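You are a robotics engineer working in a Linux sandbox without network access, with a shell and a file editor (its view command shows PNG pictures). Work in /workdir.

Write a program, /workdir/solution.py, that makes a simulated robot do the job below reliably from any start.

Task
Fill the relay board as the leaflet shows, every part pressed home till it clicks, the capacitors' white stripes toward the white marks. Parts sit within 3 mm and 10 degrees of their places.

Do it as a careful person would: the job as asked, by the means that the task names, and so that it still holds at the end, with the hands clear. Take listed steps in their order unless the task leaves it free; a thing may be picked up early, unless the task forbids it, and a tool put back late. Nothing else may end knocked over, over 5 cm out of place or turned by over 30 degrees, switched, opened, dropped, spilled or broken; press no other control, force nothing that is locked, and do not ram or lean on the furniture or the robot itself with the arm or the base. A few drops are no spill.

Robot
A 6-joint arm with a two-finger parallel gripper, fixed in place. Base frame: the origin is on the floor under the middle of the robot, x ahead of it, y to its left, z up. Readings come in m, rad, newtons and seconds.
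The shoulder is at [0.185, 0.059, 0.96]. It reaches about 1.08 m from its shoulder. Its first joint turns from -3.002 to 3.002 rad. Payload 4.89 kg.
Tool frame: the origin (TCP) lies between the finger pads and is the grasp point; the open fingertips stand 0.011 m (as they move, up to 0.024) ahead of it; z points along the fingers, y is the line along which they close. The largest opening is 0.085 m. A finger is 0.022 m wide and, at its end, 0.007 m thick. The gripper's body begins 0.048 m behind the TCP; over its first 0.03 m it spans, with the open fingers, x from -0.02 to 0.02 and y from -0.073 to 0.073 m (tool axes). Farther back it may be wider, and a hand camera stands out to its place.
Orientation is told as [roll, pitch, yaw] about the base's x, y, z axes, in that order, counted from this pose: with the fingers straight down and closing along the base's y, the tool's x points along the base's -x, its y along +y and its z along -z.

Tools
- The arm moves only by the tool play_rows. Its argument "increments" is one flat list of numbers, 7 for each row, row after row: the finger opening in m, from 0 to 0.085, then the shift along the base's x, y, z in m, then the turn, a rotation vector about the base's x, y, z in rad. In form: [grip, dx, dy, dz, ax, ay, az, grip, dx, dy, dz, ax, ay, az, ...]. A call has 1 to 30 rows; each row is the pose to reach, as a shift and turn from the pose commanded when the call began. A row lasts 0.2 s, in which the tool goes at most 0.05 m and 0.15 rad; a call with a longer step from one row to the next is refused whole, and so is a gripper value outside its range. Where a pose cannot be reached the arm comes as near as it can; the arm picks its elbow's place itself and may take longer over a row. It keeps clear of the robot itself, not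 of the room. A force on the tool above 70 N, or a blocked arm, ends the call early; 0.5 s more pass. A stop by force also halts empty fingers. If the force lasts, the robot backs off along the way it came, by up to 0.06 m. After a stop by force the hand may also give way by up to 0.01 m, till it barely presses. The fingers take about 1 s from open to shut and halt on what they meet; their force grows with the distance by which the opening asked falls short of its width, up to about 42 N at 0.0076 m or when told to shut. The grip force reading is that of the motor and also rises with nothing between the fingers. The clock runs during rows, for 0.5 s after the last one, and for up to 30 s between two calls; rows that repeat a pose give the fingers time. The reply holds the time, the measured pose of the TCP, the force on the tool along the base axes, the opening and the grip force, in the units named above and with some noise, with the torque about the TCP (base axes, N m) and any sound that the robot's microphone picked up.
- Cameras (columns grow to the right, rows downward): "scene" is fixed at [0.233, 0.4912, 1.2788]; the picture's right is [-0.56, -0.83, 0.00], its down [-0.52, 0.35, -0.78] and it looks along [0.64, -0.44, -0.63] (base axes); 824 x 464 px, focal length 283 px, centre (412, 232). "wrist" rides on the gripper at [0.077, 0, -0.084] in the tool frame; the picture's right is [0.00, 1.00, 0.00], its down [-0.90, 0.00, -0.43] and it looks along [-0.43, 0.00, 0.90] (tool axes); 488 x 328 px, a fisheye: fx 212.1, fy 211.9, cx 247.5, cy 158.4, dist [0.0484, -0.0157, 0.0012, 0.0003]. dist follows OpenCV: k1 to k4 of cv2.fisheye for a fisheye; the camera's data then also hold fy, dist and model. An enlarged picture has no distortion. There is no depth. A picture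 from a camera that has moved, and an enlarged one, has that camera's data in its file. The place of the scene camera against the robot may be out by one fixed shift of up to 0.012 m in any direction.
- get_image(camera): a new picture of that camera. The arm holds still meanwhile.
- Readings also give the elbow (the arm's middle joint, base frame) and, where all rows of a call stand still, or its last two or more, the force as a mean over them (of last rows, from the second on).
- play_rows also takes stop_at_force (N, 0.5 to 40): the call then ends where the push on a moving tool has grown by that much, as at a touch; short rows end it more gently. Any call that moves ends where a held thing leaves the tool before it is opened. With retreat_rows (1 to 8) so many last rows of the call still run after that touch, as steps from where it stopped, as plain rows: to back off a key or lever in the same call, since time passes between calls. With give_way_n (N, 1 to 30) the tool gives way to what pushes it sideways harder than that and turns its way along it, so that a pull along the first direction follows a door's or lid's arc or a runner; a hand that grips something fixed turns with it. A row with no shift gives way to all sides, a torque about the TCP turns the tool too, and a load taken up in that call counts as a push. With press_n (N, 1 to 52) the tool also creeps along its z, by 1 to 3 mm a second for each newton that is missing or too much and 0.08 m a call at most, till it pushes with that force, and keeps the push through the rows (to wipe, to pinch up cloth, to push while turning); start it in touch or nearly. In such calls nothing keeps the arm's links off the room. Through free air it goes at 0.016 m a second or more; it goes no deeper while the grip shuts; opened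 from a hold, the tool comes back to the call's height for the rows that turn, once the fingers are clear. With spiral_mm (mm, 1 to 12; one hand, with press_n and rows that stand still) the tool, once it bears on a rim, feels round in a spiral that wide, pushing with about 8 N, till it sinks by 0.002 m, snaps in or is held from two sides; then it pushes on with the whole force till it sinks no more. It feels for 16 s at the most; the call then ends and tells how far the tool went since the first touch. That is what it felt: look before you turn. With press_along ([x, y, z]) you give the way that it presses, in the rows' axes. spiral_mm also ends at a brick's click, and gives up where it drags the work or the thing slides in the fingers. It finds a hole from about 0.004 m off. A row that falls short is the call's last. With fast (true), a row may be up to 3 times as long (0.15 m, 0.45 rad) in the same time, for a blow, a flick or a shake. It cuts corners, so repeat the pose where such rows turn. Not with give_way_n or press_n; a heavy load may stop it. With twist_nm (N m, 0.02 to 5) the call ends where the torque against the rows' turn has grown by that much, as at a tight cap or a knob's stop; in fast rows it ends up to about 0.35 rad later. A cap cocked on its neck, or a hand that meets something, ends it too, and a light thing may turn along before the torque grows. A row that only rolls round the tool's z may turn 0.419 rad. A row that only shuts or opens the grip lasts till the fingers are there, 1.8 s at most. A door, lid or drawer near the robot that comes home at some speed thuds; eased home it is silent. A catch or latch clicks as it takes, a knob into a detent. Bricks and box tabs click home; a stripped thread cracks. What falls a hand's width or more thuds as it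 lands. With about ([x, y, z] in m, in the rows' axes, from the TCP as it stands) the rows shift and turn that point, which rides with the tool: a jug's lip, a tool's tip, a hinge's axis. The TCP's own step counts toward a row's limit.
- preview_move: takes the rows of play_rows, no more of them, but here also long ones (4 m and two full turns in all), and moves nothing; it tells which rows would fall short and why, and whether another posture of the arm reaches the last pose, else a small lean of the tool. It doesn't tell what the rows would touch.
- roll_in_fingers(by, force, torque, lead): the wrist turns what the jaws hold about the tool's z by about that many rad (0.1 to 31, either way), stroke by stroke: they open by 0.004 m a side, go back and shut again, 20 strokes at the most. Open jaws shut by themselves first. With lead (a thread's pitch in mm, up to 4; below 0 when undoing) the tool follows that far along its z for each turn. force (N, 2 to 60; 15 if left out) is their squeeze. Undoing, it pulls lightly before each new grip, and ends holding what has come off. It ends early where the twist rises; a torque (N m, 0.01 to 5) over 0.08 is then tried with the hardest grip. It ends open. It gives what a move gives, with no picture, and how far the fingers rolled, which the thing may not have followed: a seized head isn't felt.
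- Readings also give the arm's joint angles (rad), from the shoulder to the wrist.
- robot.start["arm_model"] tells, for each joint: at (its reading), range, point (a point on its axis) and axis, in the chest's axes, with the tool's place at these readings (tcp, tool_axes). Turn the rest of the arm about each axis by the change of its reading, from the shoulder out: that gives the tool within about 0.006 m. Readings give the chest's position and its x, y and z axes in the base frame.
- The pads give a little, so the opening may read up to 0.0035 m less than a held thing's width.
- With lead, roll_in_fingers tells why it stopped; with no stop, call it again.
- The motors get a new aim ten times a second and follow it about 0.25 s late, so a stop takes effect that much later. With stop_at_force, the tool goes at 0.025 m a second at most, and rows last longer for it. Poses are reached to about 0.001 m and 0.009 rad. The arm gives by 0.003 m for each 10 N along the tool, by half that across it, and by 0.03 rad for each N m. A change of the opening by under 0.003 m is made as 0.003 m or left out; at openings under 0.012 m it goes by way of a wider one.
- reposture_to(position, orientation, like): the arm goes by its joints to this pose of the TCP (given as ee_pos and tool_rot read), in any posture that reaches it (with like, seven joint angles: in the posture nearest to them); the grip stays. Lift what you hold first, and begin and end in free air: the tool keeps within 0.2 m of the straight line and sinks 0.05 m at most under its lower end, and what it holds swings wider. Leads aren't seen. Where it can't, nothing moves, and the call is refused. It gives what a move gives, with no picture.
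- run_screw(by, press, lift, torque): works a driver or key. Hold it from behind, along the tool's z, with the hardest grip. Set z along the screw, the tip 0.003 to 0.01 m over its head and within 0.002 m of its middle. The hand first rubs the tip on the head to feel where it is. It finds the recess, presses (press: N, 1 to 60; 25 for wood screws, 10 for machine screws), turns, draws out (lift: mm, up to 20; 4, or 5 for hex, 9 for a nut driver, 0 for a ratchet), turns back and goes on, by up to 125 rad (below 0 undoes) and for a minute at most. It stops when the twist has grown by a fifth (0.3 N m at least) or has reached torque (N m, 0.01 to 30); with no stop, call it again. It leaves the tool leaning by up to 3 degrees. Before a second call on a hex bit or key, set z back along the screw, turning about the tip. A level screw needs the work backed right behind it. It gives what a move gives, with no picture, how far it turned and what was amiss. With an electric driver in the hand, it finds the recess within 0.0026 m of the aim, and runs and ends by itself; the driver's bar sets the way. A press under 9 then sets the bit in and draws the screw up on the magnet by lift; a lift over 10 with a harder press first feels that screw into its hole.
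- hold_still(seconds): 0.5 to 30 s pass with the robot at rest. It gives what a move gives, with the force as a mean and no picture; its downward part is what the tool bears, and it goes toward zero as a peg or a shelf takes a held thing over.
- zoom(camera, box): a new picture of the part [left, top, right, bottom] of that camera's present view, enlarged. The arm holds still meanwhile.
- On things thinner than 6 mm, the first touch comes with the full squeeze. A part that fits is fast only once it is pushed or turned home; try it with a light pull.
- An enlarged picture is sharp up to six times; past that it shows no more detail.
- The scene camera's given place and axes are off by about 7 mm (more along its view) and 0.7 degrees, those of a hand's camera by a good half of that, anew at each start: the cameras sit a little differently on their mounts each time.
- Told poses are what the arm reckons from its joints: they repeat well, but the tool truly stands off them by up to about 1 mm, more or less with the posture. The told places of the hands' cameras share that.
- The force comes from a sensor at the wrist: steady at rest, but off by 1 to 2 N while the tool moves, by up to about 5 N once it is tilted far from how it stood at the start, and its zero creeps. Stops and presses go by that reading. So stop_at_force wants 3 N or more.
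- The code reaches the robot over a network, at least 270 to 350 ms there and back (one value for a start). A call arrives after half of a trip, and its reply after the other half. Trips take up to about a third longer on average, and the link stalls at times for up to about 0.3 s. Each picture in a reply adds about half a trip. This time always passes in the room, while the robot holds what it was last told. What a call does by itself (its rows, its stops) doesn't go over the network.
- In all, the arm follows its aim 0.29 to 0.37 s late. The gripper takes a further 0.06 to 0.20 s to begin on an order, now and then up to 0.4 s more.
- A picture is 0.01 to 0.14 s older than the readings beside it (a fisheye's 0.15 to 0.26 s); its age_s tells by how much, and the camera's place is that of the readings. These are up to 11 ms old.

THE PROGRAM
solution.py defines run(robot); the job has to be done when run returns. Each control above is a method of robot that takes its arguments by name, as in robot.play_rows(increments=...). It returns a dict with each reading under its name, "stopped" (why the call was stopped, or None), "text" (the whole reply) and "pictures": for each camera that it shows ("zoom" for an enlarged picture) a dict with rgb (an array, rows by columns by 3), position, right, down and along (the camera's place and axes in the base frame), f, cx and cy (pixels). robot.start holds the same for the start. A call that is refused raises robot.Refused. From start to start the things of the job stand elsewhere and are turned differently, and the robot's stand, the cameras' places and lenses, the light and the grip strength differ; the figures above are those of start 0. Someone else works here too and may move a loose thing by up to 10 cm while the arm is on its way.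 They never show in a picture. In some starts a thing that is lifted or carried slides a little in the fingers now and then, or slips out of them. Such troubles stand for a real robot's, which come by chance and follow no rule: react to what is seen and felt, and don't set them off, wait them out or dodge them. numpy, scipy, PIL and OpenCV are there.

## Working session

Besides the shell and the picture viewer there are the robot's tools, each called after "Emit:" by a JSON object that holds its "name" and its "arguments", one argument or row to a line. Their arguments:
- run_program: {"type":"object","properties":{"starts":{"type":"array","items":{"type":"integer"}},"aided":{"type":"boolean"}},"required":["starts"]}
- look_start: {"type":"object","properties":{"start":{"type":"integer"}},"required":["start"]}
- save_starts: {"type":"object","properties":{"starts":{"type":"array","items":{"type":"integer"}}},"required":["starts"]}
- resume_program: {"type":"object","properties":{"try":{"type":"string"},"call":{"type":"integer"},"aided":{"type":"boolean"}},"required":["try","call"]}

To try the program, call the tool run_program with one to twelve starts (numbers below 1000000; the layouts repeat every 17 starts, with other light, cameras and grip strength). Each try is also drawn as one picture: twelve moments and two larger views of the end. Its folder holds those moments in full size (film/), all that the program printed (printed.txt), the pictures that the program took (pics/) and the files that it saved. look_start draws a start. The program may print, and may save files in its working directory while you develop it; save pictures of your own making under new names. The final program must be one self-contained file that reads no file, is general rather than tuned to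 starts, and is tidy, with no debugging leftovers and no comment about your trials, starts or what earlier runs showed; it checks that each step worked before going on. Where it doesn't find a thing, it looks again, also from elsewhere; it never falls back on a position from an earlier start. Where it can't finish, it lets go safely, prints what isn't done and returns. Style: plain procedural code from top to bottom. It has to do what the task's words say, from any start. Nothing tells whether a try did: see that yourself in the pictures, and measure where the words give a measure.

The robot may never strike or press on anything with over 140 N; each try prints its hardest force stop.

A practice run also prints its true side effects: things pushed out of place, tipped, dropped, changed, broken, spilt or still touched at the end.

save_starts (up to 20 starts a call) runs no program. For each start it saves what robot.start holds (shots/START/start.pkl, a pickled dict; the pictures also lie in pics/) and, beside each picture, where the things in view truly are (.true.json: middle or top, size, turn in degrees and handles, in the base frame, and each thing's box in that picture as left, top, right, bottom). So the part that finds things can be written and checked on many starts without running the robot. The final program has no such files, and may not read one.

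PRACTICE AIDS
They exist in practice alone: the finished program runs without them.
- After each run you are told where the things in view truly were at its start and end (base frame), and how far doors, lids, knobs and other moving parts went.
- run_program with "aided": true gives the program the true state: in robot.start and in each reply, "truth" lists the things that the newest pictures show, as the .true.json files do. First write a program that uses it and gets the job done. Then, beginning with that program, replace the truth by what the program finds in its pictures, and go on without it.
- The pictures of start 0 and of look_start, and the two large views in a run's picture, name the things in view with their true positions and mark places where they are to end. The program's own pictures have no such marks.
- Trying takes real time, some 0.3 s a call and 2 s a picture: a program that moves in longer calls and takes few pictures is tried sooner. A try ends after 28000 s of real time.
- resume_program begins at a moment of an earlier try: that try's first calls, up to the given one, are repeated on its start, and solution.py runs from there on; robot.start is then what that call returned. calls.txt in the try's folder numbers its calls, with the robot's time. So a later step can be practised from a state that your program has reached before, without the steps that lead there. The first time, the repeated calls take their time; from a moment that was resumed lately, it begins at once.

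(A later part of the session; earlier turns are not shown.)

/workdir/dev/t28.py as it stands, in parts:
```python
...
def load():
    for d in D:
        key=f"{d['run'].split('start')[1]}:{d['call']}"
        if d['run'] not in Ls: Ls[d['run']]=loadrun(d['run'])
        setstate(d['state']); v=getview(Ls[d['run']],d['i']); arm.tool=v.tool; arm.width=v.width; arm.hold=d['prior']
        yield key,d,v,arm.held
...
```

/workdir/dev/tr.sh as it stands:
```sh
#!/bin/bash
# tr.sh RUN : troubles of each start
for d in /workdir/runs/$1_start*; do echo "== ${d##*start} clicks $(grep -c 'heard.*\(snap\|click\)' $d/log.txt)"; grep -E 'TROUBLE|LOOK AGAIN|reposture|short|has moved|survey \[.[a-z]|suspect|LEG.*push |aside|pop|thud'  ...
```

Emit:
{"name": "run_program", "arguments": {
  "starts": [3000,3001,3002,3003,3004,3005,3006,3007]
}}

```text
start 3000: the program ran to its end; ended at 1264 s after 436 calls; force stops 0; side effects: none; picture: runs/025_start3000/film.png
truly, at the start (base frame, m): orange relay middle [0.639, 0.341, 0.751], turned -138.0 degrees; blue relay middle [0.586, 0.322, 0.751], turned 76.0 degrees; blue relay middle [0.594, 0.184, 0.751], turned 133.0 degrees; orange relay middle [0.755, 0.363, 0.751], turned 159.0 degrees; cream timer module middle [0.594, -0.299, 0.748], turned -155.0 degrees; yellow fuse middle [0.615, 0.117, 0.744], turned -172.0 degrees; green fuse middle [0.753, 0.085, 0.75], turned 90.0 degrees; red fuse middle [0.616, 0.261, 0.744], turned -95.0 degrees; blue fuse middle [0.807, 0.128, 0.744], turned 129.0 degrees; clear fuse cover middle [0.859, 0.202, 0.758], turned -33.0 degrees; purple capacitor middle [0.744, -0.53, 0.752], turned 2.0 degrees; purple capacitor middle [0.837, -0.284, 0.752], turned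 -21.0 degrees; two-way terminal plug middle [0.814, -0.352, 0.747], turned 16.0 degrees; three-way terminal plug middle [0.828, -0.218, 0.747], turned 6.0 degrees; four-way terminal plug middle [0.631, -0.386, 0.747], turned -44.0 degrees; gold heat sink middle [0.849, -0.049, 0.751], turned -165.0 degrees
truly, at the end (base frame, m): orange relay middle [0.768, 0.047, 0.779], turned -90.0 degrees; blue relay middle [0.768, 0.001, 0.779], turned -90.0 degrees; blue relay middle [0.768, -0.045, 0.779], turned -90.0 degrees; orange relay middle [0.768, -0.091, 0.779], turned -90.0 degrees; cream timer module middle [0.768, -0.168, 0.78], turned -90.0 degrees; yellow fuse middle [0.7, 0.041, 0.773], turned 90.0 degrees; green fuse middle [0.7, 0.019, 0.773], turned -90.0 degrees; red fuse middle [0.7, -0.003, 0.773], turned -90.0 degrees; blue fuse middle [0.7, -0.025, 0.773], turned -90.0 degrees; clear fuse cover middle [0.7, 0.008, 0.778], turned 90.0 degrees; purple capacitor middle [0.7, -0.082, 0.78], turned -90.0 degrees; purple capacitor middle [0.7, -0.132, 0.78], turned -90.0 degrees; two-way terminal plug middle [0.634, 0.048, 0.77], turned -90.0 degrees; three-way terminal plug middle [0.634, -0.002, 0.77], turned 90.0 degrees; four-way terminal plug middle [0.634, -0.062, 0.771], turned -90.0 degrees; gold heat sink middle [0.7, -0.187, 0.775], turned -90.0 degrees
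sim 1264s real 1495s cpu 73s calls 436 mem 301

start 3001: the program ran to its end; ended at 1561 s after 532 calls; force stops 0; side effects: none; picture: runs/025_start3001/film.png
truly, at the start (base frame, m): orange relay middle [0.715, 0.254, 0.751], turned 165.0 degrees; blue relay middle [0.629, 0.456, 0.751], turned 85.0 degrees; blue relay middle [0.823, 0.369, 0.751], turned -25.0 degrees; orange relay middle [0.847, 0.094, 0.751], turned -171.0 degrees; cream timer module middle [0.887, -0.343, 0.748], turned 30.0 degrees; yellow fuse middle [0.553, 0.414, 0.744], turned 104.0 degrees; green fuse middle [0.589, 0.236, 0.749], turned 180.0 degrees; red fuse middle [0.578, 0.49, 0.744], turned -111.0 degrees; blue fuse middle [0.835, 0.258, 0.744], turned -84.0 degrees; clear fuse cover middle [0.921, 0.452, 0.758], turned 156.0 degrees; purple capacitor middle [0.874, 0.024, 0.752], turned 168.0 degrees; purple capacitor middle [0.59, -0.154, 0.752], turned 3.0 degrees; two-way terminal plug middle [0.713, -0.08, 0.751], turned 88.0 degrees; three-way terminal plug middle [0.608, -0.282, 0.747], turned -10.0 degrees; four-way terminal plug middle [0.637, -0.367, 0.747], turned -46.0 degrees; gold heat sink middle [0.891, -0.202, 0.751], turned -159.0 degrees
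truly, at the end (base frame, m): orange relay middle [0.768, 0.058, 0.779], turned -90.0 degrees; blue relay middle [0.768, 0.104, 0.779], turned -90.0 degrees; blue relay middle [0.768, 0.15, 0.779], turned -90.0 degrees; orange relay middle [0.768, 0.196, 0.779], turned -90.0 degrees; cream timer module middle [0.768, -0.018, 0.78], turned -90.0 degrees; yellow fuse middle [0.7, 0.191, 0.773], turned 90.0 degrees; green fuse middle [0.7, 0.169, 0.773], turned -90.0 degrees; red fuse middle [0.7, 0.147, 0.773], turned -90.0 degrees; blue fuse middle [0.7, 0.125, 0.773], turned -90.0 degrees; clear fuse cover middle [0.7, 0.158, 0.778], turned 90.0 degrees; purple capacitor middle [0.7, 0.017, 0.78], turned -90.0 degrees; purple capacitor middle [0.7, 0.067, 0.78], turned -90.0 degrees; two-way terminal plug middle [0.634, 0.198, 0.77], turned -91.0 degrees; three-way terminal plug middle [0.634, 0.148, 0.77], turned -90.0 degrees; four-way terminal plug middle [0.634, 0.088, 0.77], turned -90.0 degrees; gold heat sink middle [0.7, -0.037, 0.775], turned -90.0 degrees
sim 1561s real 1955s cpu 130s calls 532 mem 303

start 3002: the program ran to its end; ended at 1431 s after 477 calls; force stops 0; side effects: none; picture: runs/025_start3002/film.png
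truly, at the start (base frame, m): orange relay middle [0.524, 0.446, 0.751], turned 157.0 degrees; blue relay middle [0.479, 0.39, 0.751], turned 148.0 degrees; blue relay middle [0.713, 0.472, 0.751], turned 168.0 degrees; orange relay middle [0.563, 0.511, 0.751], turned -141.0 degrees; cream timer module middle [0.76, -0.365, 0.748], turned 116.0 degrees; yellow fuse middle [0.723, 0.244, 0.747], turned 0.0 degrees; green fuse middle [0.664, 0.242, 0.748], turned 90.0 degrees; red fuse middle [0.48, 0.312, 0.744], turned 50.0 degrees; blue fuse middle [0.878, 0.343, 0.744], turned 156.0 degrees; clear fuse cover middle [0.752, 0.371, 0.758], turned 177.0 degrees; purple capacitor middle [0.526, -0.165, 0.752], turned -177.0 degrees; purple capacitor middle [0.498, -0.138, 0.752], turned 77.0 degrees; two-way terminal plug middle [0.739, -0.047, 0.747], turned 172.0 degrees; three-way terminal plug middle [0.79, -0.208, 0.747], turned -22.0 degrees; four-way terminal plug middle [0.759, -0.274, 0.747], turned -73.0 degrees; gold heat sink middle [0.502, -0.312, 0.751], turned -37.0 degrees
truly, at the end (base frame, m): orange relay middle [0.668, 0.059, 0.779], turned -90.0 degrees; blue relay middle [0.668, 0.105, 0.779], turned -90.0 degrees; blue relay middle [0.668, 0.151, 0.779], turned -90.0 degrees; orange relay middle [0.668, 0.197, 0.779], turned -90.0 degrees; cream timer module middle [0.668, -0.018, 0.78], turned -90.0 degrees; yellow fuse middle [0.6, 0.191, 0.773], turned 90.0 degrees; green fuse middle [0.6, 0.169, 0.773], turned -90.0 degrees; red fuse middle [0.6, 0.147, 0.773], turned -90.0 degrees; blue fuse middle [0.6, 0.125, 0.773], turned -90.0 degrees; clear fuse cover middle [0.6, 0.158, 0.778], turned 90.0 degrees; purple capacitor middle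 [0.6, 0.068, 0.78], turned -90.0 degrees; purple capacitor middle [0.6, 0.018, 0.78], turned -90.0 degrees; two-way terminal plug middle [0.534, 0.198, 0.77], turned -90.0 degrees; three-way terminal plug middle [0.534, 0.148, 0.77], turned -90.0 degrees; four-way terminal plug middle [0.534, 0.088, 0.77], turned 90.0 degrees; gold heat sink middle [0.6, -0.037, 0.775], turned -90.0 degrees
sim 1431s real 1687s cpu 92s calls 477 mem 303

start 3003: the program ran to its end; ended at 5 s after 1 calls; force stops 0; side effects: none; picture: runs/025_start3003/film.png
truly, at the start (base frame, m): orange relay middle [0.756, 0.407, 0.751], turned -87.0 degrees; blue relay middle [0.801, 0.371, 0.751], turned 2.0 degrees; blue relay middle [0.598, 0.501, 0.751], turned -24.0 degrees; orange relay middle [0.787, 0.27, 0.751], turned -98.0 degrees; cream timer module middle [0.622, -0.369, 0.748], turned 60.0 degrees; yellow fuse middle [0.504, 0.431, 0.744], turned 169.0 degrees; green fuse middle [0.535, 0.288, 0.744], turned -15.0 degrees; red fuse middle [0.52, 0.375, 0.744], turned -25.0 degrees; blue fuse middle [0.802, 0.125, 0.744], turned 12.0 degrees; clear fuse cover middle [0.905, 0.388, 0.758], turned 78.0 degrees; purple capacitor middle [0.817, 0.077, 0.752], turned -152.0 degrees; purple capacitor middle [0.806, -0.192, 0.752], turned -72.0 degrees; two-way terminal plug middle [0.538, -0.137, 0.747], turned 8.0 degrees; three-way terminal plug middle [0.87, -0.181, 0.747], turned 153.0 degrees; four-way terminal plug middle [0.532, -0.321, 0.747], turned 59.0 degrees; gold heat sink middle [0.79, -0.129, 0.751], turned 71.0 degrees
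truly, at the end (base frame, m): orange relay middle [0.756, 0.407, 0.751], turned -87.0 degrees; blue relay middle [0.801, 0.371, 0.751], turned 2.0 degrees; blue relay middle [0.598, 0.501, 0.751], turned -24.0 degrees; orange relay middle [0.787, 0.27, 0.751], turned -98.0 degrees; cream timer module middle [0.622, -0.369, 0.748], turned 60.0 degrees; yellow fuse middle [0.504, 0.431, 0.744], turned 169.0 degrees; green fuse middle [0.535, 0.288, 0.744], turned -15.0 degrees; red fuse middle [0.52, 0.375, 0.744], turned -25.0 degrees; blue fuse middle [0.802, 0.125, 0.744], turned 12.0 degrees; clear fuse cover middle [0.905, 0.388, 0.758], turned 78.0 degrees; purple capacitor middle [0.817, 0.077, 0.752], turned -152.0 degrees; purple capacitor middle [0.806, -0.192, 0.752], turned -72.0 degrees; two-way terminal plug middle [0.538, -0.137, 0.747], turned 8.0 degrees; three-way terminal plug middle [0.87, -0.181, 0.747], turned 153.0 degrees; four-way terminal plug middle [0.532, -0.321, 0.747], turned 59.0 degrees; gold heat sink middle [0.79, -0.129, 0.751], turned 71.0 degrees
Stopped: the arm fell short.
Not done: the orange relay isn't in its socket (it wasn't tried).
Not done: the blue relay isn't in its socket (it wasn't tried).
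Not done: the blue relay isn't in its socket (it wasn't tried).
Not done: the orange relay isn't in its socket (it wasn't tried).
Not done: the yellow fuse isn't in its socket (it wasn't tried).
Not done: the green fuse isn't in its socket (it wasn't tried).
Not done: the red fuse isn't in its socket (it wasn't tried).
Not done: the blue fuse isn't in its socket (it wasn't tried).
Not done: the fuse cover isn't in its socket (it wasn't tried).
Not done: the heat sink isn't in its socket (it wasn't tried).
Not done: the capacitor isn't in its socket (it wasn't tried).
Not done: the capacitor isn't in its socket (it wasn't tried).
Not done: the timer isn't in its socket (it wasn't tried).
Not done: the red knob isn't in its socket (it wasn't tried).
Not done: the white knob isn't in its socket (it wasn't tried).
Not done: the 2-way plug isn't in its socket (it wasn't tried).
Not done: the 3-way plug isn't in its socket (it wasn't tried).
Not done: the 4-way plug isn't in its socket (it wasn't tried).
sim 5s real 7s cpu 1s calls 1 mem 146

start 3004: the program ran to its end; ended at 1373 s after 477 calls; force stops 0; side effects: none; picture: runs/025_start3004/film.png
truly, at the start (base frame, m): orange relay middle [0.753, 0.471, 0.751], turned 145.0 degrees; blue relay middle [0.6, 0.301, 0.751], turned 60.0 degrees; blue relay middle [0.899, 0.095, 0.751], turned 66.0 degrees; orange relay middle [0.822, 0.455, 0.751], turned -106.0 degrees; cream timer module middle [0.792, -0.397, 0.748], turned 68.0 degrees; yellow fuse middle [0.651, 0.385, 0.744], turned -141.0 degrees; green fuse middle [0.858, 0.265, 0.744], turned 78.0 degrees; red fuse middle [0.594, 0.267, 0.744], turned 81.0 degrees; blue fuse middle [0.901, 0.156, 0.744], turned -80.0 degrees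; clear fuse cover middle [0.929, 0.32, 0.758], turned -67.0 degrees; purple capacitor middle [0.621, 0.076, 0.753], turned -164.0 degrees; purple capacitor middle [0.957, -0.353, 0.752], turned 1.0 degrees; two-way terminal plug middle [0.877, -0.123, 0.747], turned -53.0 degrees; three-way terminal plug middle [0.878, -0.4, 0.747], turned 96.0 degrees; four-way terminal plug middle [0.666, -0.168, 0.747], turned 176.0 degrees; gold heat sink middle [0.894, -0.208, 0.751], turned -179.0 degrees
truly, at the end (base frame, m): orange relay middle [0.818, 0.146, 0.779], turned -90.0 degrees; blue relay middle [0.818, 0.1, 0.779], turned -90.0 degrees; blue relay middle [0.818, 0.054, 0.779], turned -90.0 degrees; orange relay middle [0.818, 0.008, 0.779], turned -90.0 degrees; cream timer module middle [0.818, -0.068, 0.78], turned -90.0 degrees; yellow fuse middle [0.75, 0.141, 0.773], turned -90.0 degrees; green fuse middle [0.75, 0.119, 0.773], turned -90.0 degrees; red fuse middle [0.75, 0.097, 0.773], turned -90.0 degrees; blue fuse middle [0.75, 0.075, 0.773], turned -90.0 degrees; clear fuse cover middle [0.75, 0.108, 0.778], turned -90.0 degrees; purple capacitor middle [0.75, 0.017, 0.78], turned -90.0 degrees; purple capacitor middle [0.75, -0.033, 0.78], turned -90.0 degrees; two-way terminal plug middle [0.684, 0.148, 0.77], turned 90.0 degrees; three-way terminal plug middle [0.684, 0.098, 0.77], turned -90.0 degrees; four-way terminal plug middle [0.684, 0.038, 0.771], turned 90.0 degrees; gold heat sink middle [0.75, -0.087, 0.775], turned -90.0 degrees
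sim 1373s real 1656s cpu 77s calls 477 mem 305

start 3005: the program ran to its end; ended at 1610 s after 558 calls; force stops 0; side effects: none; picture: runs/025_start3005/film.png
truly, at the start (base frame, m): orange relay middle [0.719, 0.248, 0.754], turned 90.0 degrees; blue relay middle [0.746, 0.447, 0.751], turned 39.0 degrees; blue relay middle [0.632, 0.5, 0.751], turned 26.0 degrees; orange relay middle [0.769, 0.153, 0.755], turned 0.0 degrees; cream timer module middle [0.531, -0.237, 0.748], turned 110.0 degrees; yellow fuse middle [0.595, 0.235, 0.75], turned 90.0 degrees; green fuse middle [0.501, 0.279, 0.744], turned -104.0 degrees; red fuse middle [0.862, 0.361, 0.744], turned -164.0 degrees; blue fuse middle [0.528, 0.213, 0.745], turned -179.0 degrees; clear fuse cover middle [0.772, 0.338, 0.758], turned 93.0 degrees; purple capacitor middle [0.779, 0.053, 0.752], turned 94.0 degrees; purple capacitor middle [0.874, -0.223, 0.752], turned -121.0 degrees; two-way terminal plug middle [0.808, -0.15, 0.747], turned -179.0 degrees; three-way terminal plug middle [0.659, -0.335, 0.747], turned -14.0 degrees; four-way terminal plug middle [0.574, -0.275, 0.747], turned 116.0 degrees; gold heat sink middle [0.798, -0.07, 0.751], turned 174.0 degrees
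truly, at the end (base frame, m): orange relay middle [0.718, 0.058, 0.779], turned -90.0 degrees; blue relay middle [0.718, 0.151, 0.779], turned -90.0 degrees; blue relay middle [0.718, 0.105, 0.779], turned -90.0 degrees; orange relay middle [0.718, 0.197, 0.779], turned -90.0 degrees; cream timer module middle [0.718, -0.018, 0.78], turned -90.0 degrees; yellow fuse middle [0.65, 0.191, 0.773], turned 90.0 degrees; green fuse middle [0.65, 0.169, 0.773], turned -90.0 degrees; red fuse middle [0.65, 0.147, 0.773], turned -90.0 degrees; blue fuse middle [0.65, 0.125, 0.773], turned -90.0 degrees; clear fuse cover middle [0.65, 0.158, 0.778], turned -90.0 degrees; purple capacitor middle [0.65, 0.068, 0.78], turned -90.0 degrees; purple capacitor middle [0.65, 0.018, 0.78], turned -90.0 degrees; two-way terminal plug middle [0.584, 0.198, 0.77], turned -90.0 degrees; three-way terminal plug middle [0.584, 0.148, 0.77], turned -90.0 degrees; four-way terminal plug middle [0.584, 0.088, 0.77], turned -90.0 degrees; gold heat sink middle [0.65, -0.037, 0.775], turned -90.0 degrees
sim 1609s real 1909s cpu 98s calls 558 mem 303

start 3006: the program ran to its end; ended at 1545 s after 533 calls; force stops 0; side effects: none; picture: runs/025_start3006/film.png
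truly, at the start (base frame, m): orange relay middle [0.899, 0.221, 0.751], turned -109.0 degrees; blue relay middle [0.833, 0.248, 0.754], turned 90.0 degrees; blue relay middle [0.683, 0.282, 0.751], turned 123.0 degrees; orange relay middle [0.631, 0.179, 0.754], turned -180.0 degrees; cream timer module middle [0.85, -0.082, 0.753], turned 4.0 degrees; yellow fuse middle [0.621, 0.363, 0.744], turned 63.0 degrees; green fuse middle [0.718, 0.524, 0.744], turned -19.0 degrees; red fuse middle [0.593, 0.281, 0.744], turned 24.0 degrees; blue fuse middle [0.633, 0.117, 0.748], turned 180.0 degrees; clear fuse cover middle [0.917, 0.354, 0.758], turned -163.0 degrees; purple capacitor middle [0.64, -0.131, 0.752], turned -21.0 degrees; purple capacitor middle [0.949, -0.256, 0.752], turned -40.0 degrees; two-way terminal plug middle [0.638, -0.261, 0.747], turned -115.0 degrees; three-way terminal plug middle [0.763, -0.361, 0.747], turned 66.0 degrees; four-way terminal plug middle [0.89, -0.219, 0.747], turned -105.0 degrees; gold heat sink middle [0.665, -0.382, 0.751], turned -92.0 degrees
truly, at the end (base frame, m): orange relay middle [0.818, 0.197, 0.779], turned -90.0 degrees; blue relay middle [0.818, 0.105, 0.779], turned -90.0 degrees; blue relay middle [0.818, 0.151, 0.779], turned -90.0 degrees; orange relay middle [0.818, 0.058, 0.779], turned -90.0 degrees; cream timer module middle [0.818, -0.018, 0.78], turned -90.0 degrees; yellow fuse middle [0.75, 0.191, 0.773], turned 90.0 degrees; green fuse middle [0.75, 0.169, 0.773], turned -90.0 degrees; red fuse middle [0.75, 0.147, 0.773], turned -90.0 degrees; blue fuse middle [0.75, 0.125, 0.773], turned -90.0 degrees; clear fuse cover middle [0.75, 0.158, 0.778], turned -90.0 degrees; purple capacitor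 middle [0.75, 0.018, 0.78], turned -90.0 degrees; purple capacitor middle [0.75, 0.068, 0.78], turned -90.0 degrees; two-way terminal plug middle [0.684, 0.198, 0.77], turned -90.0 degrees; three-way terminal plug middle [0.684, 0.148, 0.77], turned -90.0 degrees; four-way terminal plug middle [0.684, 0.088, 0.77], turned -90.0 degrees; gold heat sink middle [0.75, -0.037, 0.775], turned -90.0 degrees
sim 1545s real 1938s cpu 126s calls 533 mem 302

start 3007: the program ran to its end; ended at 1390 s after 476 calls; force stops 0; side effects: none; picture: runs/025_start3007/film.png
truly, at the start (base frame, m): orange relay middle [0.783, 0.201, 0.751], turned 40.0 degrees; blue relay middle [0.551, 0.264, 0.751], turned -60.0 degrees; blue relay middle [0.746, 0.269, 0.751], turned 97.0 degrees; orange relay middle [0.672, 0.518, 0.751], turned 2.0 degrees; cream timer module middle [0.78, -0.137, 0.748], turned 162.0 degrees; yellow fuse middle [0.876, 0.334, 0.744], turned -12.0 degrees; green fuse middle [0.909, 0.412, 0.744], turned 18.0 degrees; red fuse middle [0.761, 0.532, 0.744], turned -96.0 degrees; blue fuse middle [0.569, 0.529, 0.744], turned 151.0 degrees; clear fuse cover middle [0.791, 0.357, 0.758], turned 83.0 degrees; purple capacitor middle [0.828, -0.346, 0.752], turned 147.0 degrees; purple capacitor middle [0.585, -0.348, 0.752], turned 117.0 degrees; two-way terminal plug middle [0.821, -0.238, 0.747], turned 0.0 degrees; three-way terminal plug middle [0.785, -0.35, 0.747], turned -15.0 degrees; four-way terminal plug middle [0.763, -0.184, 0.747], turned -152.0 degrees; gold heat sink middle [0.503, -0.316, 0.751], turned -61.0 degrees
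truly, at the end (base frame, m): orange relay middle [0.718, 0.058, 0.779], turned -90.0 degrees; blue relay middle [0.718, 0.104, 0.779], turned -90.0 degrees; blue relay middle [0.718, 0.15, 0.778], turned -90.0 degrees; orange relay middle [0.718, 0.197, 0.779], turned -90.0 degrees; cream timer module middle [0.718, -0.018, 0.78], turned -90.0 degrees; yellow fuse middle [0.65, 0.191, 0.773], turned -90.0 degrees; green fuse middle [0.65, 0.169, 0.773], turned -90.0 degrees; red fuse middle [0.65, 0.147, 0.773], turned -90.0 degrees; blue fuse middle [0.65, 0.125, 0.773], turned -90.0 degrees; clear fuse cover middle [0.65, 0.158, 0.778], turned -90.0 degrees; purple capacitor middle [0.65, 0.017, 0.78], turned -90.0 degrees; purple capacitor middle [0.65, 0.068, 0.78], turned -90.0 degrees; two-way terminal plug middle [0.584, 0.198, 0.77], turned -89.0 degrees; three-way terminal plug middle [0.584, 0.148, 0.77], turned -90.0 degrees; four-way terminal plug middle [0.584, 0.088, 0.77], turned 90.0 degrees; gold heat sink middle [0.65, -0.037, 0.775], turned -90.0 degrees
sim 1390s real 1692s cpu 86s calls 476 mem 302
```

```bash
cd /workdir; cat runs/025_start3003/calls.txt | cut -c1-600; cat runs/025_start3003/log.txt | cut -c1-400 | head -30; ls runs/025_start3003; cat src/g_arm.py | grep -v '#DBG'
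```

```text
1 4.7 s play_rows
1 short [-99.15 -57.53 17.72 -0.08 0.09 0.08] [1.03 0.18 -0.31 -0.70] [0.475, -0.693, 0.0, 2.217, 1.461, 1.833, 0.216]
calls.txt
film
film.png
log.pkl
log.txt
pics
printed.txt
solution.py
# ---------------------------------------------------------------- moving the arm

DOWN = np.diag([-1.0, 1, -1])
JOINT_LOW, JOINT_HIGH = np.array([-2.9, -1.6, 0.15, -1.1, 0.35, -3.0]), np.array([2.9, 1.9, 2.8, 4.7, 2.8, 3.0])
arm = Record(robot=None, shoulder=None, aim=None, tool=None, opening=85.0, width=85.0, force=None, clicks=0,
             rests=0, held=None, hold=None, taken_at=None)


class Trouble(Exception):
    """A step didn't work."""


def take(reply):
    axes = Rotation.from_euler("xyz", reply["tool_rot"]).as_matrix() @ DOWN
    arm.tool, arm.width = pose(1000 * np.array(reply["ee_pos"]), axes), 1000 * reply["gripper_width"]
    arm.force, sounds = np.array(reply["wrist_force"]), str(reply.get("heard"))
    arm.clicks += "snap" in sounds or "click" in sounds
    seated = [part for part in world.parts if part.home]
    if "pop" in sounds and seated:
        min(seated, key=lambda part: distance(part.at, arm.tool)).home = False


def posture(tools):
    """For tool poses: base turn, wrist pitch, wrist roll and tool spin, and the wrist's place in the arm's plane."""
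    wrist = tools[..., :3, 3] - 242 * tools[..., :3, 2] - arm.shoulder
    out = np.sqrt(np.maximum(wrist[..., 0] ** 2 + wrist[..., 1] ** 2 - 134 ** 2, 1))
    base = np.arctan2(wrist[..., 1], wrist[..., 0]) - np.arctan2(134, out)
    m = turn(-base[..., None] * Z) @ tools[..., :3, :3] @ DOWN
    pitch = np.arctan2(m[..., 0, 2], m[..., 2, 2])
    angles = np.stack([base, pitch, -np.arcsin(m[..., 1, 2].clip(-1, 1)), np.arctan2(m[..., 1, 0], m[..., 1, 1])], -1)
    return angles, out - 100 * np.cos(pitch), wrist[..., 2] + 100 * np.sin(pitch)


def arm_links(tools, margin):
    """Whether the joints reach these tool poses with a margin, and points along the wrist and forearm."""
    angles, out, up = posture(tools)
    base, pitch, roll, spin = angles.T
    elbow = np.arccos(np.clip((out ** 2 + up ** 2 - 425 ** 2 - 392 ** 2) / (2 * 425 * 392), -1, 1))
    lift = np.arctan2(out, up) - np.arctan2(392 * np.sin(elbow), 425 + 392 * np.cos(elbow))
    joints = np.c_[base, lift, elbow, lift + elbow - pitch, np.pi / 2 - roll, -spin]
    links = [np.c_[out - back * np.sin(lift + elbow), np.full(len(out), side), up - back * np.cos(lift + elbow)]
             for back, side in ((0, 140), (0, 65), (0, 0), (90, 0), (180, 0))]
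    points = np.einsum("nij,knj->nki", turn(base[:, None] * Z), links) + arm.shoulder
    return ((joints > JOINT_LOW + margin) & (joints < JOINT_HIGH - margin)).all(1), points


def eased(count):
    """Shares of a way for rows that start and stop gently, and are never longer than 1 / count."""
    if count <= 1:
        return np.ones(1)
    rows = int(np.ceil(count)) + 3
    speeds = np.minimum(np.minimum(np.arange(rows) + 1, rows - np.arange(rows)) / 3, 1)
    return np.cumsum(speeds) / speeds.sum()


def line(a, b, step=45):
    shift, spin = b[:3, 3] - a[:3, 3], turn_between(a, b)
    return [pose(a[:3, 3] + s * shift, turn(s * spin) @ a[:3, :3])
            for s in eased(max(distance(a, b) / step, angle(a, b) / 0.125))]


def swing(a, b, step):
    """A straight way between two poses on which the wrist's joints turn evenly."""
    start, end = posture(a)[0], posture(b)[0]

    def between(share):
        angles = start + share * (end - start)
        axes = turn(angles[0] * Z) @ Rotation.from_euler("YXZ", angles[1:]).as_matrix() @ DOWN
        return pose(a[:3, 3] + share * (b[:3, 3] - a[:3, 3]), axes)

    spin = max(angle(between(s), between(s + 0.1)) for s in np.arange(10) / 10) * 10
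    return [between(s) for s in eased(max(distance(a, b) / step, spin / 0.122))]


def play(poses, **options):
    """One call of rows. Gives why it stopped early, or None."""
    rows = [[arm.opening / 1000, *(p[:3, 3] - arm.aim[:3, 3]) / 1000, *turn_between(arm.aim, p)] for p in poses]
    width = arm.width
    try:
        reply = arm.robot.play_rows(increments=[float(value) for row in rows for value in row], **options)
    except arm.robot.Refused as refusal:
        raise Trouble(f"a move was refused ({refusal})") from refusal
    take(reply)
    arm.aim, arm.rests = (arm.tool, 0) if reply["stopped"] else (poses[-1], arm.rests)
    if arm.held and (arm.width < width - 4 or "left the tool" in str(reply["stopped"])):
        if not arm.held.home:
            lose(arm.held, arm.tool[:3, 3])
        arm.held = None
        raise Trouble("it slipped out of the fingers")
    return reply["stopped"]


def follow(path, rest=1):
    """Go through free air along these poses, and rest there for some rows."""
    path = path + path[-1:] * rest
    while path:
        count = next((i for i, p in enumerate(path[:30]) if angle(arm.aim, p) > 2.0), 30)
        stopped = play(path[:count])
        path = path[count:]
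        if stopped:
            raise Trouble(f"the arm was {stopped}")
    miss = twist_between(arm.aim, arm.tool)
    if np.linalg.norm(miss[:3]) > 12 or np.linalg.norm(miss[3:]) > 0.06:
        arm.aim, arm.rests = arm.tool, 0
        raise Trouble("the arm fell short")
    if rest > 1:
        arm.rests += 1
        arm.aim = nudged(arm.aim, miss / min(arm.rests, 4))


def move(target, step=45, rest=1):
    follow(line(arm.aim, target, step), rest)


def feel(target, force, step=4.5, start=None):
    """Go slowly to a pose, by way of start if given, until the force grows by so much. Gives whether it did."""
    path = [] if start is None else line(arm.aim, start, 3)
    start = arm.aim if start is None else start
    count = int(np.clip(np.ceil(distance(start, target) / step), 1, 29 - len(path)))
    shift, spin = (target - start)[:3, 3], turn_between(start, target)
    path += [pose(start[:3, 3] + s * shift, turn(s * spin) @ start[:3, :3]) for s in np.arange(1, count + 1) / count]
    return bool(play(path + [target], stop_at_force=force))


def set_fingers(opening):
    arm.opening = float(np.clip(opening, 0, 85))
    play([arm.aim] * 2)
```

```bash
cd /workdir; cat src/h_room.py src/i_look.py | grep -v '#DBG'; dev/tr.sh 025 | cut -c1-200
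```

```text
# ---------------------------------------------------------------- keeping clear

CELL, CORNER, CELLS = 1.5, np.array([100.0, -1000.0]), (900, 1340)


def height_map(present, growth=(3, 11, 55)):
    """Heights of the table and of these things on it, each grown sideways for fingers, hand and arm."""
    heights = np.full(CELLS, world.table[2, 3], np.float32)
    for form, at in [(WALL, world.table), *present]:
        back = inverse(at)
        for solid in form.solids:
            box = (apply(at, corners(solid.low, solid.high))[:, :2] - CORNER) / CELL
            (x0, y0), (x1, y1) = np.clip([box.min(0) - 1, box.max(0) + 2], 0, CELLS).astype(int)
            xy = np.mgrid[x0:x1, y0:y1].reshape(2, -1).T * CELL + CORNER
            grown = Record(lows=solid.low[None], highs=solid.high[None], barrels=[solid.barrel])
            drop = cast(grown, apply(back, np.c_[xy, np.full(len(xy), 2000)]), -back[:3, 2], -0.2)
            heights[x0:x1, y0:y1] = np.maximum(heights[x0:x1, y0:y1], 2000 - drop.reshape(x1 - x0, y1 - y0))
    return [cv2.dilate(heights, np.ones((n, n), np.uint8)) for n in growth]


def height_at(heights, points):
    cells = np.clip((points[..., :2] - CORNER) / CELL + 0.5, 0, np.array(CELLS) - 1).astype(int)
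    return heights[cells[..., 0], cells[..., 1]]


def above(heights, points):
    """For each set of points, how far the lowest one is above the map."""
    return (points[..., 2] - height_at(heights, points)).min(-1)


def carried(tools, points):
    return points @ tools[:, :3, :3].transpose(0, 2, 1) + tools[:, None, :3, 3]


def has_room(tools, opening, heights, spare=0, margin=0.13):
    """Whether the arm reaches each of these poses with nothing in the hand's way.

    With spare, that much more must be free below it, and the fingers keep farther off too.
    """
    free, links = arm_links(tools, margin)
    free &= above(heights[2], links) > 55
    fingers = finger_poses(tools, opening)
    for on_finger, on_hand in zip(FINGER_POINTS, HAND_POINTS):
        for finger in fingers:
            free[free] = above(heights[bool(spare)], carried(finger[free], on_finger)) > (spare or 1.3)
        free[free] = above(heights[1], carried(tools[free], on_hand)) > 6 + spare
    return free


def column(tool, level):
    """Poses from this one up to a level, drawn toward the robot where the arm would be too short for them."""
    tools = np.array(line(tool, shifted(tool, Z * max(0, level - tool[2, 3])), 30))
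    angles, out, up = posture(tools)
    excess = np.maximum(out - np.sqrt(np.maximum(812 ** 2 - up ** 2, 0)), 0)
    tools[:, :3, 3] -= (excess * slanted(angles[:, 0], np.full(len(tools), np.pi / 2))).T
    return list(tools), list(tools[excess > 4])


def route(origin, target, heights, spare):
    """The lowest free way between two poses: up, across and down. None if there is none."""
    for rise in (0, 12, 24, 36, 50, 70, 100, 140, 190, 250, 320):
        (up, bent_up), (down, bent_down) = (column(p, min(origin[2, 3], target[2, 3]) + rise) for p in (origin, target))
        across = swing(up[-1], down[-1], 30 if arm.held and spare else 45 if spare else 15)
        check = [p for a, b in zip(up[-1:] + across, across) for p in line(a, b, 20)[1::2] or [b]]
        check = np.array(bent_up + up[-1:] + check + bent_down)
        if arm.held and above(heights[bool(spare)], carried(check @ arm.hold, arm.held.skin)).min() < 7:
            continue
        if has_room(check, max(arm.opening, arm.width), heights, spare, 0).all():
            return up + across + down[-2::-1] + [target]
    return None


def halfway(tool, heights):
    """A stop, leaning like this pose, that has free ways to it and to the waiting pose; and the room to spare."""
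    home, inward = waiting_pose(), posture(tool)[0][0] + np.pi
    places = [(tool + home)[:3, 3] / 2 * (X + Y) + home[2, 3] * Z]
    places += [np.r_[tool[:2, 3], home[2, 3] - lower] + 130 * slanted(inward + turned * DEG, np.pi / 2)
               for turned in (0, 45, -45, 90, -90, 180) for lower in (100, 0)]
    for spare in (9, 0):
        for stop in (pose(place, tool[:3, :3]) for place in places):
            if route(tool, stop, heights, spare) and route(stop, home, heights, 9):
                return stop, spare
    return home, 9


def find_way(target, heights):
    """A free way from where the arm is: direct if there is one, else by way of stops. None if there is none."""
    direct = route(arm.aim, target, heights, 9)
    if direct:
        return direct
    (first, leaving), (last, arriving) = halfway(arm.aim, heights), halfway(target, heights)
    for stops in ([first], [last], [first, last], [first, waiting_pose(), last]):
        spares = [leaving] + [9] * (len(stops) - 1) + [arriving]
        pieces = [route(a, b, heights, spare) for a, b, spare in zip([arm.aim] + stops, stops + [target], spares)]
        if all(pieces):
            return sum(pieces, [])
    return None


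def travel(target, heights, rest=1):
    path = find_way(target, heights)
    if path is None:
        raise Trouble("there is no free way")
    follow(path, rest)


def waiting_pose():
    return pose(apply(world.table, [0, -130, 240]), DOWN)


def air(height):
    """A layer over the table that the hand keeps out of while things in it may be unknown."""
    return shape([block("air", 0, 150, 0, 1400, 700, height)], 999), world.table


def clear_heights():
    return height_map([*things(but=arm.held), air(40)])


def withdraw():
    """Take the hand up and back to where it waits; by the joints if the arm finds no straight way."""
    try:
        travel(waiting_pose(), clear_heights())
    except Trouble:
        play(line(arm.aim, shifted(arm.aim, Z * np.clip(waiting_pose()[2, 3] - arm.aim[2, 3], 1, 200)), 20))
        try:
            take(arm.robot.reposture_to(position=(waiting_pose()[:3, 3] / 1000).tolist(), orientation=[0, 0, 0],
                                        like=list(arm.robot.start["joint angles"])))
        except arm.robot.Refused as refusal:
            raise Trouble("the arm is stuck") from refusal
        arm.aim, arm.rests = arm.tool, 0


# ---------------------------------------------------------------- looking

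def camera_pose(picture):
    axes = np.array([picture["right"], picture["down"], picture["along"]]).T
    return pose(1000 * np.array(picture["position"]), Rotation.from_matrix(axes).as_matrix())


def new_view(picture, source, point=None):
    rgb = np.asarray(picture["rgb"])[..., :3]
    view = Record(rgb=rgb, smooth=cv2.GaussianBlur(rgb.astype(np.float32), (0, 0), 0.8), camera=camera_pose(picture),
                  f=picture["f"], centre=np.array([picture["cx"], picture["cy"]]) - 0.5, source=source, point=point,
                  maps={}, hand=[])
    if source == "wrist":
        view.camera, view.tool = arm.tool @ cameras.mount, arm.tool
        view.hand = [(FINGER, at) for at in finger_poses(arm.tool, arm.width)]
    return view


def picture(point, radius):
    """An enlarged picture from the wrist camera of the space round a point."""
    lens = arm.robot.start["pictures"]["wrist"]
    local = apply(inverse(arm.tool @ cameras.mount), point)
    off = np.arctan2(np.hypot(*local[:2]), local[2])
    bent = off * (1 + sum(k * off ** (2 * i + 2) for i, k in enumerate(lens["dist"])))
    half = int(np.clip(lens["f"] * np.arctan(radius / np.linalg.norm(local)), 40, 112))
    middle = unit(local[:2]) * bent * lens["f"] + [lens["cx"], lens["cy"]]
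    column, row = np.clip(middle, half, np.array(lens["rgb"].shape[1::-1]) - half).astype(int).tolist()
    reply = arm.robot.zoom(camera="wrist", box=[column - half, row - half, column + half, row + half])
    return new_view(reply["pictures"]["zoom"], "wrist", point)


def viewpoints(point, toward, far, inward=10 * DEG):
    """Tool poses, at all spins, whose camera sees a point from this direction and distance."""
    sight = turn(-inward * Y) @ Z
    level = unit(np.cross(toward, X))
    frame = np.array([level, np.cross(-toward, level), -toward]).T
    axes = frame @ turn(span(0, 2 * np.pi, 20 * DEG)[:, None] * Z) @ np.array([np.cross(Y, sight), Y, sight])
    return np.array([pose(point + far * toward - a @ cameras.mount[:3, 3], a) for a in axes])


def effort(tools):
    """A measure of the time that the arm needs to get to these poses."""
    turning = np.linalg.norm(posture(tools)[0] - posture(arm.aim)[0], axis=-1)
    return np.maximum(turning / 0.6, np.linalg.norm(tools[..., :3, 3] - arm.aim[:3, 3], axis=-1) / 220)


def look(point, radius, choices, heights, spin=None):
    """Take a picture from the first of the choices (direction, distance) that the hand can get to."""
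    tries = 0
    for toward, far in choices:
        tools = viewpoints(point, toward, far)
        cost = effort(tools) if spin is None else abs(posture(tools)[0][:, 3] - spin)
        cost[~has_room(tools, arm.opening, heights, 12)] = np.inf
        if np.isfinite(cost.min()):
            path, tries = find_way(tools[cost.argmin()], heights), tries + 1
            if path:
                follow(path, rest=3)
                return picture(point, radius)
            if tries == 4:
                break
    return None


def around(heading, slant, far):
    """Directions and distances for a look, starting with the wanted one."""
    changes = [(turned, lower, back) for turned in (0, 25, -25, 50, -50, 80, -80) for lower in (0, 12, 25, 40)
               for back in (0, 50, 120)]
    changes.sort(key=lambda c: abs(c[0]) + 2.2 * c[1] + 0.7 * c[2])
    return [(slanted(heading + turned * DEG, slant - lower * DEG), far + back) for turned, lower, back in changes]


def scan(heights, turned=0.0):
    """Overlapping pictures of the whole table, taken at a slant so that the lamps don't glare."""
    views, stops = [], [(x, -50) for x in (400, 200, 0, -200, -400)] + [(x, 210) for x in (-400, -220, 0, 220, 400)]
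    for number, (x, y) in enumerate(stops):
        heading = np.pi + turned + (35 * DEG if number % 2 else -35 * DEG)
        choices = [(slanted(heading + change * DEG, slant * DEG), far) for far in (430, 500)
                   for slant in (24, 34, 12) for change in (0, 40, -40)]
        views.append(look(apply(world.table, [x, y, 0]), 250, choices, heights))
    return [view for view in views if view]


def scan_again(heights):
    """The pictures of the first scan once more, each marked where something unknown has come to lie."""
    views, known = [], world.first_places + [(p.coarse, p.at) for p in world.parts if p.at is not None]
    for before in world.scan:
        travel(before.tool, heights, rest=3)
        views.append(picture(before.point, 250))
        mark_changes(views[-1], before, known)
    return views


def calibrate(views):
    """Fit the level board's pose and the wrist camera's true place on its mount to views of the board."""
    give, prior = np.diag([0.03] * 3 + [1e8, 1e8, 30] + [0.3] * 3 + [3e4] * 3), cameras.mount
    for reach in (7, 5, 3, 2, 1.4, 1, 0.7):
        rows, errors, weights = [], [], []
        for view in views:
            view.camera = view.tool @ cameras.mount
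            match = match_edges(BOARD, world.board, view, reach)
            if match:
                on_board, in_camera = match.normal @ world.board[:3, :3], match.normal @ view.camera[:3, :3]
                seen = apply(inverse(view.camera), match.world)
                rows.append(np.c_[on_board, np.cross(match.local, on_board), -in_camera, -np.cross(seen, in_camera)])
                errors.append(match.error)
                weights.append(match.weight)
        pull = np.r_[0, 0, 0, np.cross(Z, world.board[2, :3]), twist_between(cameras.mount, prior)]
        step = solve(np.vstack(rows), np.concatenate(errors), np.concatenate(weights), 0.5 * reach, give, pull)
        world.board, cameras.mount = nudged(world.board, step[:6]), nudged(cameras.mount, step[6:])
    for view in views + world.scan:
        view.camera = view.tool @ cameras.mount


def balance(views):
    """Take the wrist camera's colour cast from the bare table round the board."""
    ring = grid(world.board, np.arange(-400, 400, 8), np.array([-170, -150, -130, 130, 150]), 0)
    colours = np.vstack([sample(v.smooth, pixels)[inside(v, pixels)] for v in views for pixels in project(v, ring)[:1]])
    cameras.white["wrist"] = np.median(colours / (colours[:, 1:2] + 1), 0) / TABLE_TINT
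    for view in views:
        view.maps = {}


def find_board():
    """Find the board in the scene camera, scan the table, and calibrate the wrist camera on the board."""
    start = arm.robot.start
    cameras.mount = inverse(arm.tool) @ camera_pose(start["pictures"]["wrist"])
    scene, ahead = new_view(start["pictures"]["scene"], "scene"), pose([700, 0, 740], turn(-90 * DEG * Z))
    turns = np.arange(-90, 90, 6) * DEG
    world.table = find_rectangles([scene], "board", ahead, (350, 250), BOARD_SIZE, turns, step=6)[0][0]
    world.scan = scan(height_map([air(270)]))
    turns = np.arange(-9, 10, 1.5) * DEG
    world.board = find_rectangles(world.scan, "board", world.table, (120, 120), BOARD_SIZE, turns)[0][0]
    calibrate(world.scan)
    balance(world.scan)
    world.table = world.board
    find_leaflet(world.scan)
    heights = height_map([*fixtures(), air(60)])
    stops = ((60, 0, 270, 32, 1.9), (-50, 20, 90, 32, 0.8), (0, 0, 0, 18, 0), (-70, 0, 270, 30, -0.3),
             (50, 0, 210, 32, -1.0), (-60, 0, 150, 32, -1.9))
    close = [look(apply(world.board, [x, y, 25]), 110, around(heading * DEG, slant * DEG, 230), heights, spin)
             for x, y, heading, slant, spin in stops]
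    close = [view for view in close if view]
    calibrate(close)
    world.table = world.board
    if edge_support(BOARD, world.board, close)[0] < 0.25:
        raise Trouble("the board wasn't found")


def find_loose_things(views):
    """Find the foam blocks, and the parts whose places aren't known."""
    for side in (0, 1):
        find_foam(side, views)
    for _ in range(2):
        find_parts([part for part in world.parts if part.at is None], views)


def look_again():
    """Scan the table anew, since any loose thing on it may have been moved."""
    views = scan(height_map([*things(), air(60)]))
    spot = find_rectangles(views, "board", world.board, (120, 120), BOARD_SIZE, span(-0.6, 0.6, 0.03))[0][0]
    moved = refine(BOARD, spot, views, (7, 5, 3, 2, 1.4), level_give(spot, tilt=1e6))
    if edge_support(BOARD, moved, views, reach=2)[0] > edge_support(BOARD, world.board, views, reach=2)[0] + 0.1:
        shift_board(moved)
    known = [(part, part.at) for part in loose_parts()]
    for part, _ in known:
        lose(part, middle_of(part))
    find_loose_things(views)
    for part, at in known:
        if part.at is None or np.linalg.norm(middle_of(part) - part.last_seen) < 15:
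            part.at = at


def fresh_sights(part, choices, views):
    """Those of the choices (direction, distance) that show most of a part, and from a new side."""
    middle, points, others = middle_of(part), apply(part.at, part.skin[::7]), things(but=part)
    points[:, 2] = np.maximum(points[:, 2], ground_under(middle)[2]) + 3
    for toward, far in choices:
        if all(toward @ unit(view.camera[:3, 3] - middle) < np.cos(32 * DEG) for view in views):
            if hidden(points, middle + far * toward, others).mean() < 0.5:
                yield toward, far


def examine(part):
    """Look closely at a part from its ends and sides, and settle how it lies.

    Gives whether it is clearly there. If not, the fit is kept as a guess.
    """
    heights, views, match, place = height_map([*things(), air(45)]), [], 0, middle_of(part)
    for turned in (20, 200, 320, 140):
        axis = part.at[:3, 2 if abs(part.at[2, 2]) < 0.7 else 0]
        choices = around(np.arctan2(axis[1], axis[0]) + turned * DEG, 40 * DEG, 200)
        view = look(middle_of(part), 62, fresh_sights(part, choices, views), heights)
        views += [view] if view else []
        if view and len(views) > 1:
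            score, lead, share = fit_closely(part, views)
            match = min(score / 0.62, share / 0.46)
            if share > 0.5 and score > 0.9 and (lead > 0.08 or not part.pockets) or share < 0.25 and score < 0.25:
                break
    if match < 1:
        part.guesses.append((match, part.at))
        lose(part, place)
    return part.at is not None


def suspects(part):
    """Merits and poses at which a lost part may lie: round where it was last seen, then all over the table."""
    heights = height_map([*things(), air(60)])
    if part.last_seen is not None:
        place = np.r_[part.last_seen[:2], world.table[2, 3]]
        views = [look(place, 190, around(heading * DEG, 25 * DEG, 330), heights) for heading in (100, 180, 260)]
        yield from likely_poses(part, part.colour, [view for view in views if view], place)[:3]
    views = scan_again(heights)
    yield from likely_poses(part, "changed", views)[:3]
    yield from likely_poses(part, part.colour, views)[:3]
    yield from likely_poses(part, part.colour, scan(heights, 25 * DEG))[:3]


def search(part):
    """Examine one likely place after another till the part is found. It may have fallen on any side."""
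    part.rests += [up for up in (Z, X, Y, -Z) if np.max(np.array(part.rests) @ up) < 0.4]
    tried = []
    for merit, at in suspects(part):
        if all(distance(at @ pose(part.middle), known) > 15 for known in tried):
            tried.append(at @ pose(part.middle))
            part.at = at
            if examine(part):
                return
    match, part.at = max(part.guesses, key=lambda guess: guess[0], default=(0, None))
    if match < 0.8:
        lose(part, None)
        raise Trouble("it is nowhere to be seen")


== 3000 clicks 18
== 3001 clicks 18
238 suspect fuse cover 1.31 [-372.24 220.70 18.59]
287 TROUBLE heat sink it slipped out of the fingers 
294 suspect heat sink 1.63 [299.53 140.46 11.74]
311 TROUBLE heat sink it doesn't click; it may be upside down 
== 3002 clicks 18
319 TROUBLE timer it is no longer where it was 
331 suspect timer 1.48 [541.48 147.35 8.06]
== 3003 clicks 0
1 short [-99.15 -57.53 17.72 -0.08 0.09 0.08] [1.03 0.18 -0.31 -0.70] [0.475, -0.693, 0.0, 2.217, 1.461, 1.833
== 3004 clicks 18
== 3005 clicks 18
198 TROUBLE yellow fuse it didn't go in 
== 3006 clicks 18
128 TROUBLE orange relay it slipped out of the fingers 
135 suspect orange relay 0.89 [-98.29 -118.41 14.23]
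299 TROUBLE capacitor it is no longer where it was 
310 suspect capacitor 0.86 [291.35 -79.99 12.66]
365 TROUBLE timer it didn't go in 
== 3007 clicks 18
```

```bash
cd /workdir; export OMP_NUM_THREADS=1 OPENBLAS_NUM_THREADS=1; cat dev/dbg.py; python3 - <<'E'
import pickle
d=pickle.load(open('runs/025_start3003/log.pkl','rb'))
print(d.keys())
for k,v in d.items(): print(k, str(v)[:1500])
E
ls runs/025_start3003/pics runs/025_start3003/film; cat runs/025_start3003/printed.txt | head -3
```

```text
# ---- development only
import pickle as _pk, time as _tm, traceback as _tb
np.set_printoptions(precision=2, suppress=True, linewidth=200, floatmode='fixed')
_D = Record(calls=0, t=0, log=[], views=[], file=None, t0=0)
def note(*a, **k):
    txt = ' '.join(f'{x:.2f}' if isinstance(x, (float, np.floating)) else str(x).replace('  ', ' ').replace('  ', ' ').replace('[ ', '[') for x in a)
    _D.file.write(f'{_D.calls} {txt}\n'); _D.file.flush()
    if k or a[0] == 'LEG':
        _D.log.append(dict(k, txt=txt, call=_D.calls, nviews=len(_D.views), hold=arm.hold, tool=arm.tool, state=_state()))
def _state():
    return dict(table=world.table, board=world.board, foams=list(world.foams), leaflet=world.leaflet, mount=cameras.mount, white=dict(cameras.white), aim=arm.aim, opening=arm.opening,
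                held=next((i for i, p in enumerate(world.parts) if p is arm.held), None), parts=[(p.at, p.last_seen, p.home) for p in world.parts])
_KNOWN = {'stopped','text','t','ee_pos','tool_rot','wrist_force','wrist_torque','gripper_width','finger_force','joint angles','elbow','pictures','truth','chest position','chest axes','arm_model','mean force',"joints allow a turn about the tool's z of"}
class _Robot:
    def __init__(s, r): s.r = r; s.start = r.start; s.Refused = r.Refused
    def __getattr__(s, name):
        def call(**k):
            _D.calls += 1; r = getattr(s.r, name)(**k); _D.last = f"{r.get('t', 0) - _D.t:.1f}s {r.get('stopped')} " + str({a: b for a, b in r.items() if a not in _KNOWN}); _D.t = r.get('t', _D.t); _D.joints = r.get('joint angles'); _D.truth = r.get('truth')
            if r.get('heard'): note('heard', r['heard'])
            if r.get('stopped') and 'as much as was asked' not in r['stopped']: note('stopped', r['stopped'][:150])
            return r
        return call
_D.cpu, _D.real, _has_room = 450, 3900, has_room
def has_room(*a, **k):
    if _tm.process_time() > _D.cpu or _tm.time() - _D.t0 > _D.real: raise RuntimeError('watchdog')
    return _has_room(*a, **k)
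_picture, _run = picture, run
def picture(point, radius):
    v = _picture(point, radius); _D.views.append(dict(call=_D.calls, tool=v.tool, f=v.f, centre=v.centre, width=arm.width, truth=_D.truth)); return v
def run(robot):
    _D.file = open('log.txt', 'w'); _D.t0 = _tm.time(); c0 = _tm.process_time()
    try: _run(_Robot(robot))
    except Exception: print(_tb.format_exc()[-700:])
    finally:
        _pk.dump(dict(log=_D.log, views=_D.views, state=_state()), open('log.pkl', 'wb'))
        import resource; print(f'sim {_D.t:.0f}s real {_tm.time()-_D.t0:.0f}s cpu {_tm.process_time()-c0:.0f}s calls {_D.calls} mem {resource.getrusage(0).ru_maxrss//1024}')
dict_keys(['log', 'views', 'state'])
log []
views []
state {'table': array([[-1.0000000e+00,  4.4408921e-16,  0.0000000e+00,  5.5363000e+02],
       [-4.4408921e-16, -1.0000000e+00,  0.0000000e+00,  2.4370000e+01],
       [ 0.0000000e+00,  0.0000000e+00,  1.0000000e+00,  7.4000000e+02],
       [ 0.0000000e+00,  0.0000000e+00,  0.0000000e+00,  1.0000000e+00]]), 'board': None, 'foams': [None, None], 'leaflet': None, 'mount': array([[-1.92590800e-03, -9.02918322e-01, -4.29807857e-01,
         7.64000000e+01],
       [ 9.99997808e-01, -1.38586198e-03, -1.56950041e-03,
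        -5.00000000e-01],
       [ 8.21476311e-04, -4.29809937e-01,  9.02919012e-01,
        -8.45000000e+01],
       [ 0.00000000e+00,  0.00000000e+00,  0.00000000e+00,
         1.00000000e+00]]), 'white': {'wrist': array([1., 1., 1.], dtype=float32), 'scene': array([1., 1., 1.], dtype=float32)}, 'aim': array([[-9.65080437e-01, -2.53772709e-01,  6.49550742e-02,
         2.09900000e+02],
       [-2.61905994e-01,  9.30036987e-01, -2.57752699e-01,
         1.57200000e+02],
       [ 4.99997917e-03, -2.65764211e-01, -9.64025095e-01,
         1.06650000e+03],
       [ 0.00000000e+00,  0.00000000e+00,  0.00000000e+00,
         1.00000000e+00]]), 'opening': 85.0, 'held': None, 'parts': [(None, None, False), (None, None, False), (None, None, False), (None, None, False), (None, None, False), (None, None, False), (None, None, False), (None, None, False), (None, None, False), (None, None, False), (None, None, False), (None, None, False), (None, None, False), (None, None, False), (None
runs/025_start3003/film:
00_0s.png
01_0s.png
02_0s.png
03_0s.png
04_0s.png
05_0s.png
06_5s.png
07_5s.png
08_5s.png
09_5s.png
10_5s.png
11_5s.png

runs/025_start3003/pics:
000_scene.json
000_scene.png
000_wrist.json
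000_wrist.png
Stopped: the arm fell short.
Not done: the orange relay isn't in its socket (it wasn't tried).
Not done: the blue relay isn't in its socket (it wasn't tried).
```

Emit:
{"name": "save_starts", "arguments": {
  "starts": [3003]
}}

```text
shots/3003: start.pkl, pics/000_scene.true.json, pics/000_wrist.true.json
```

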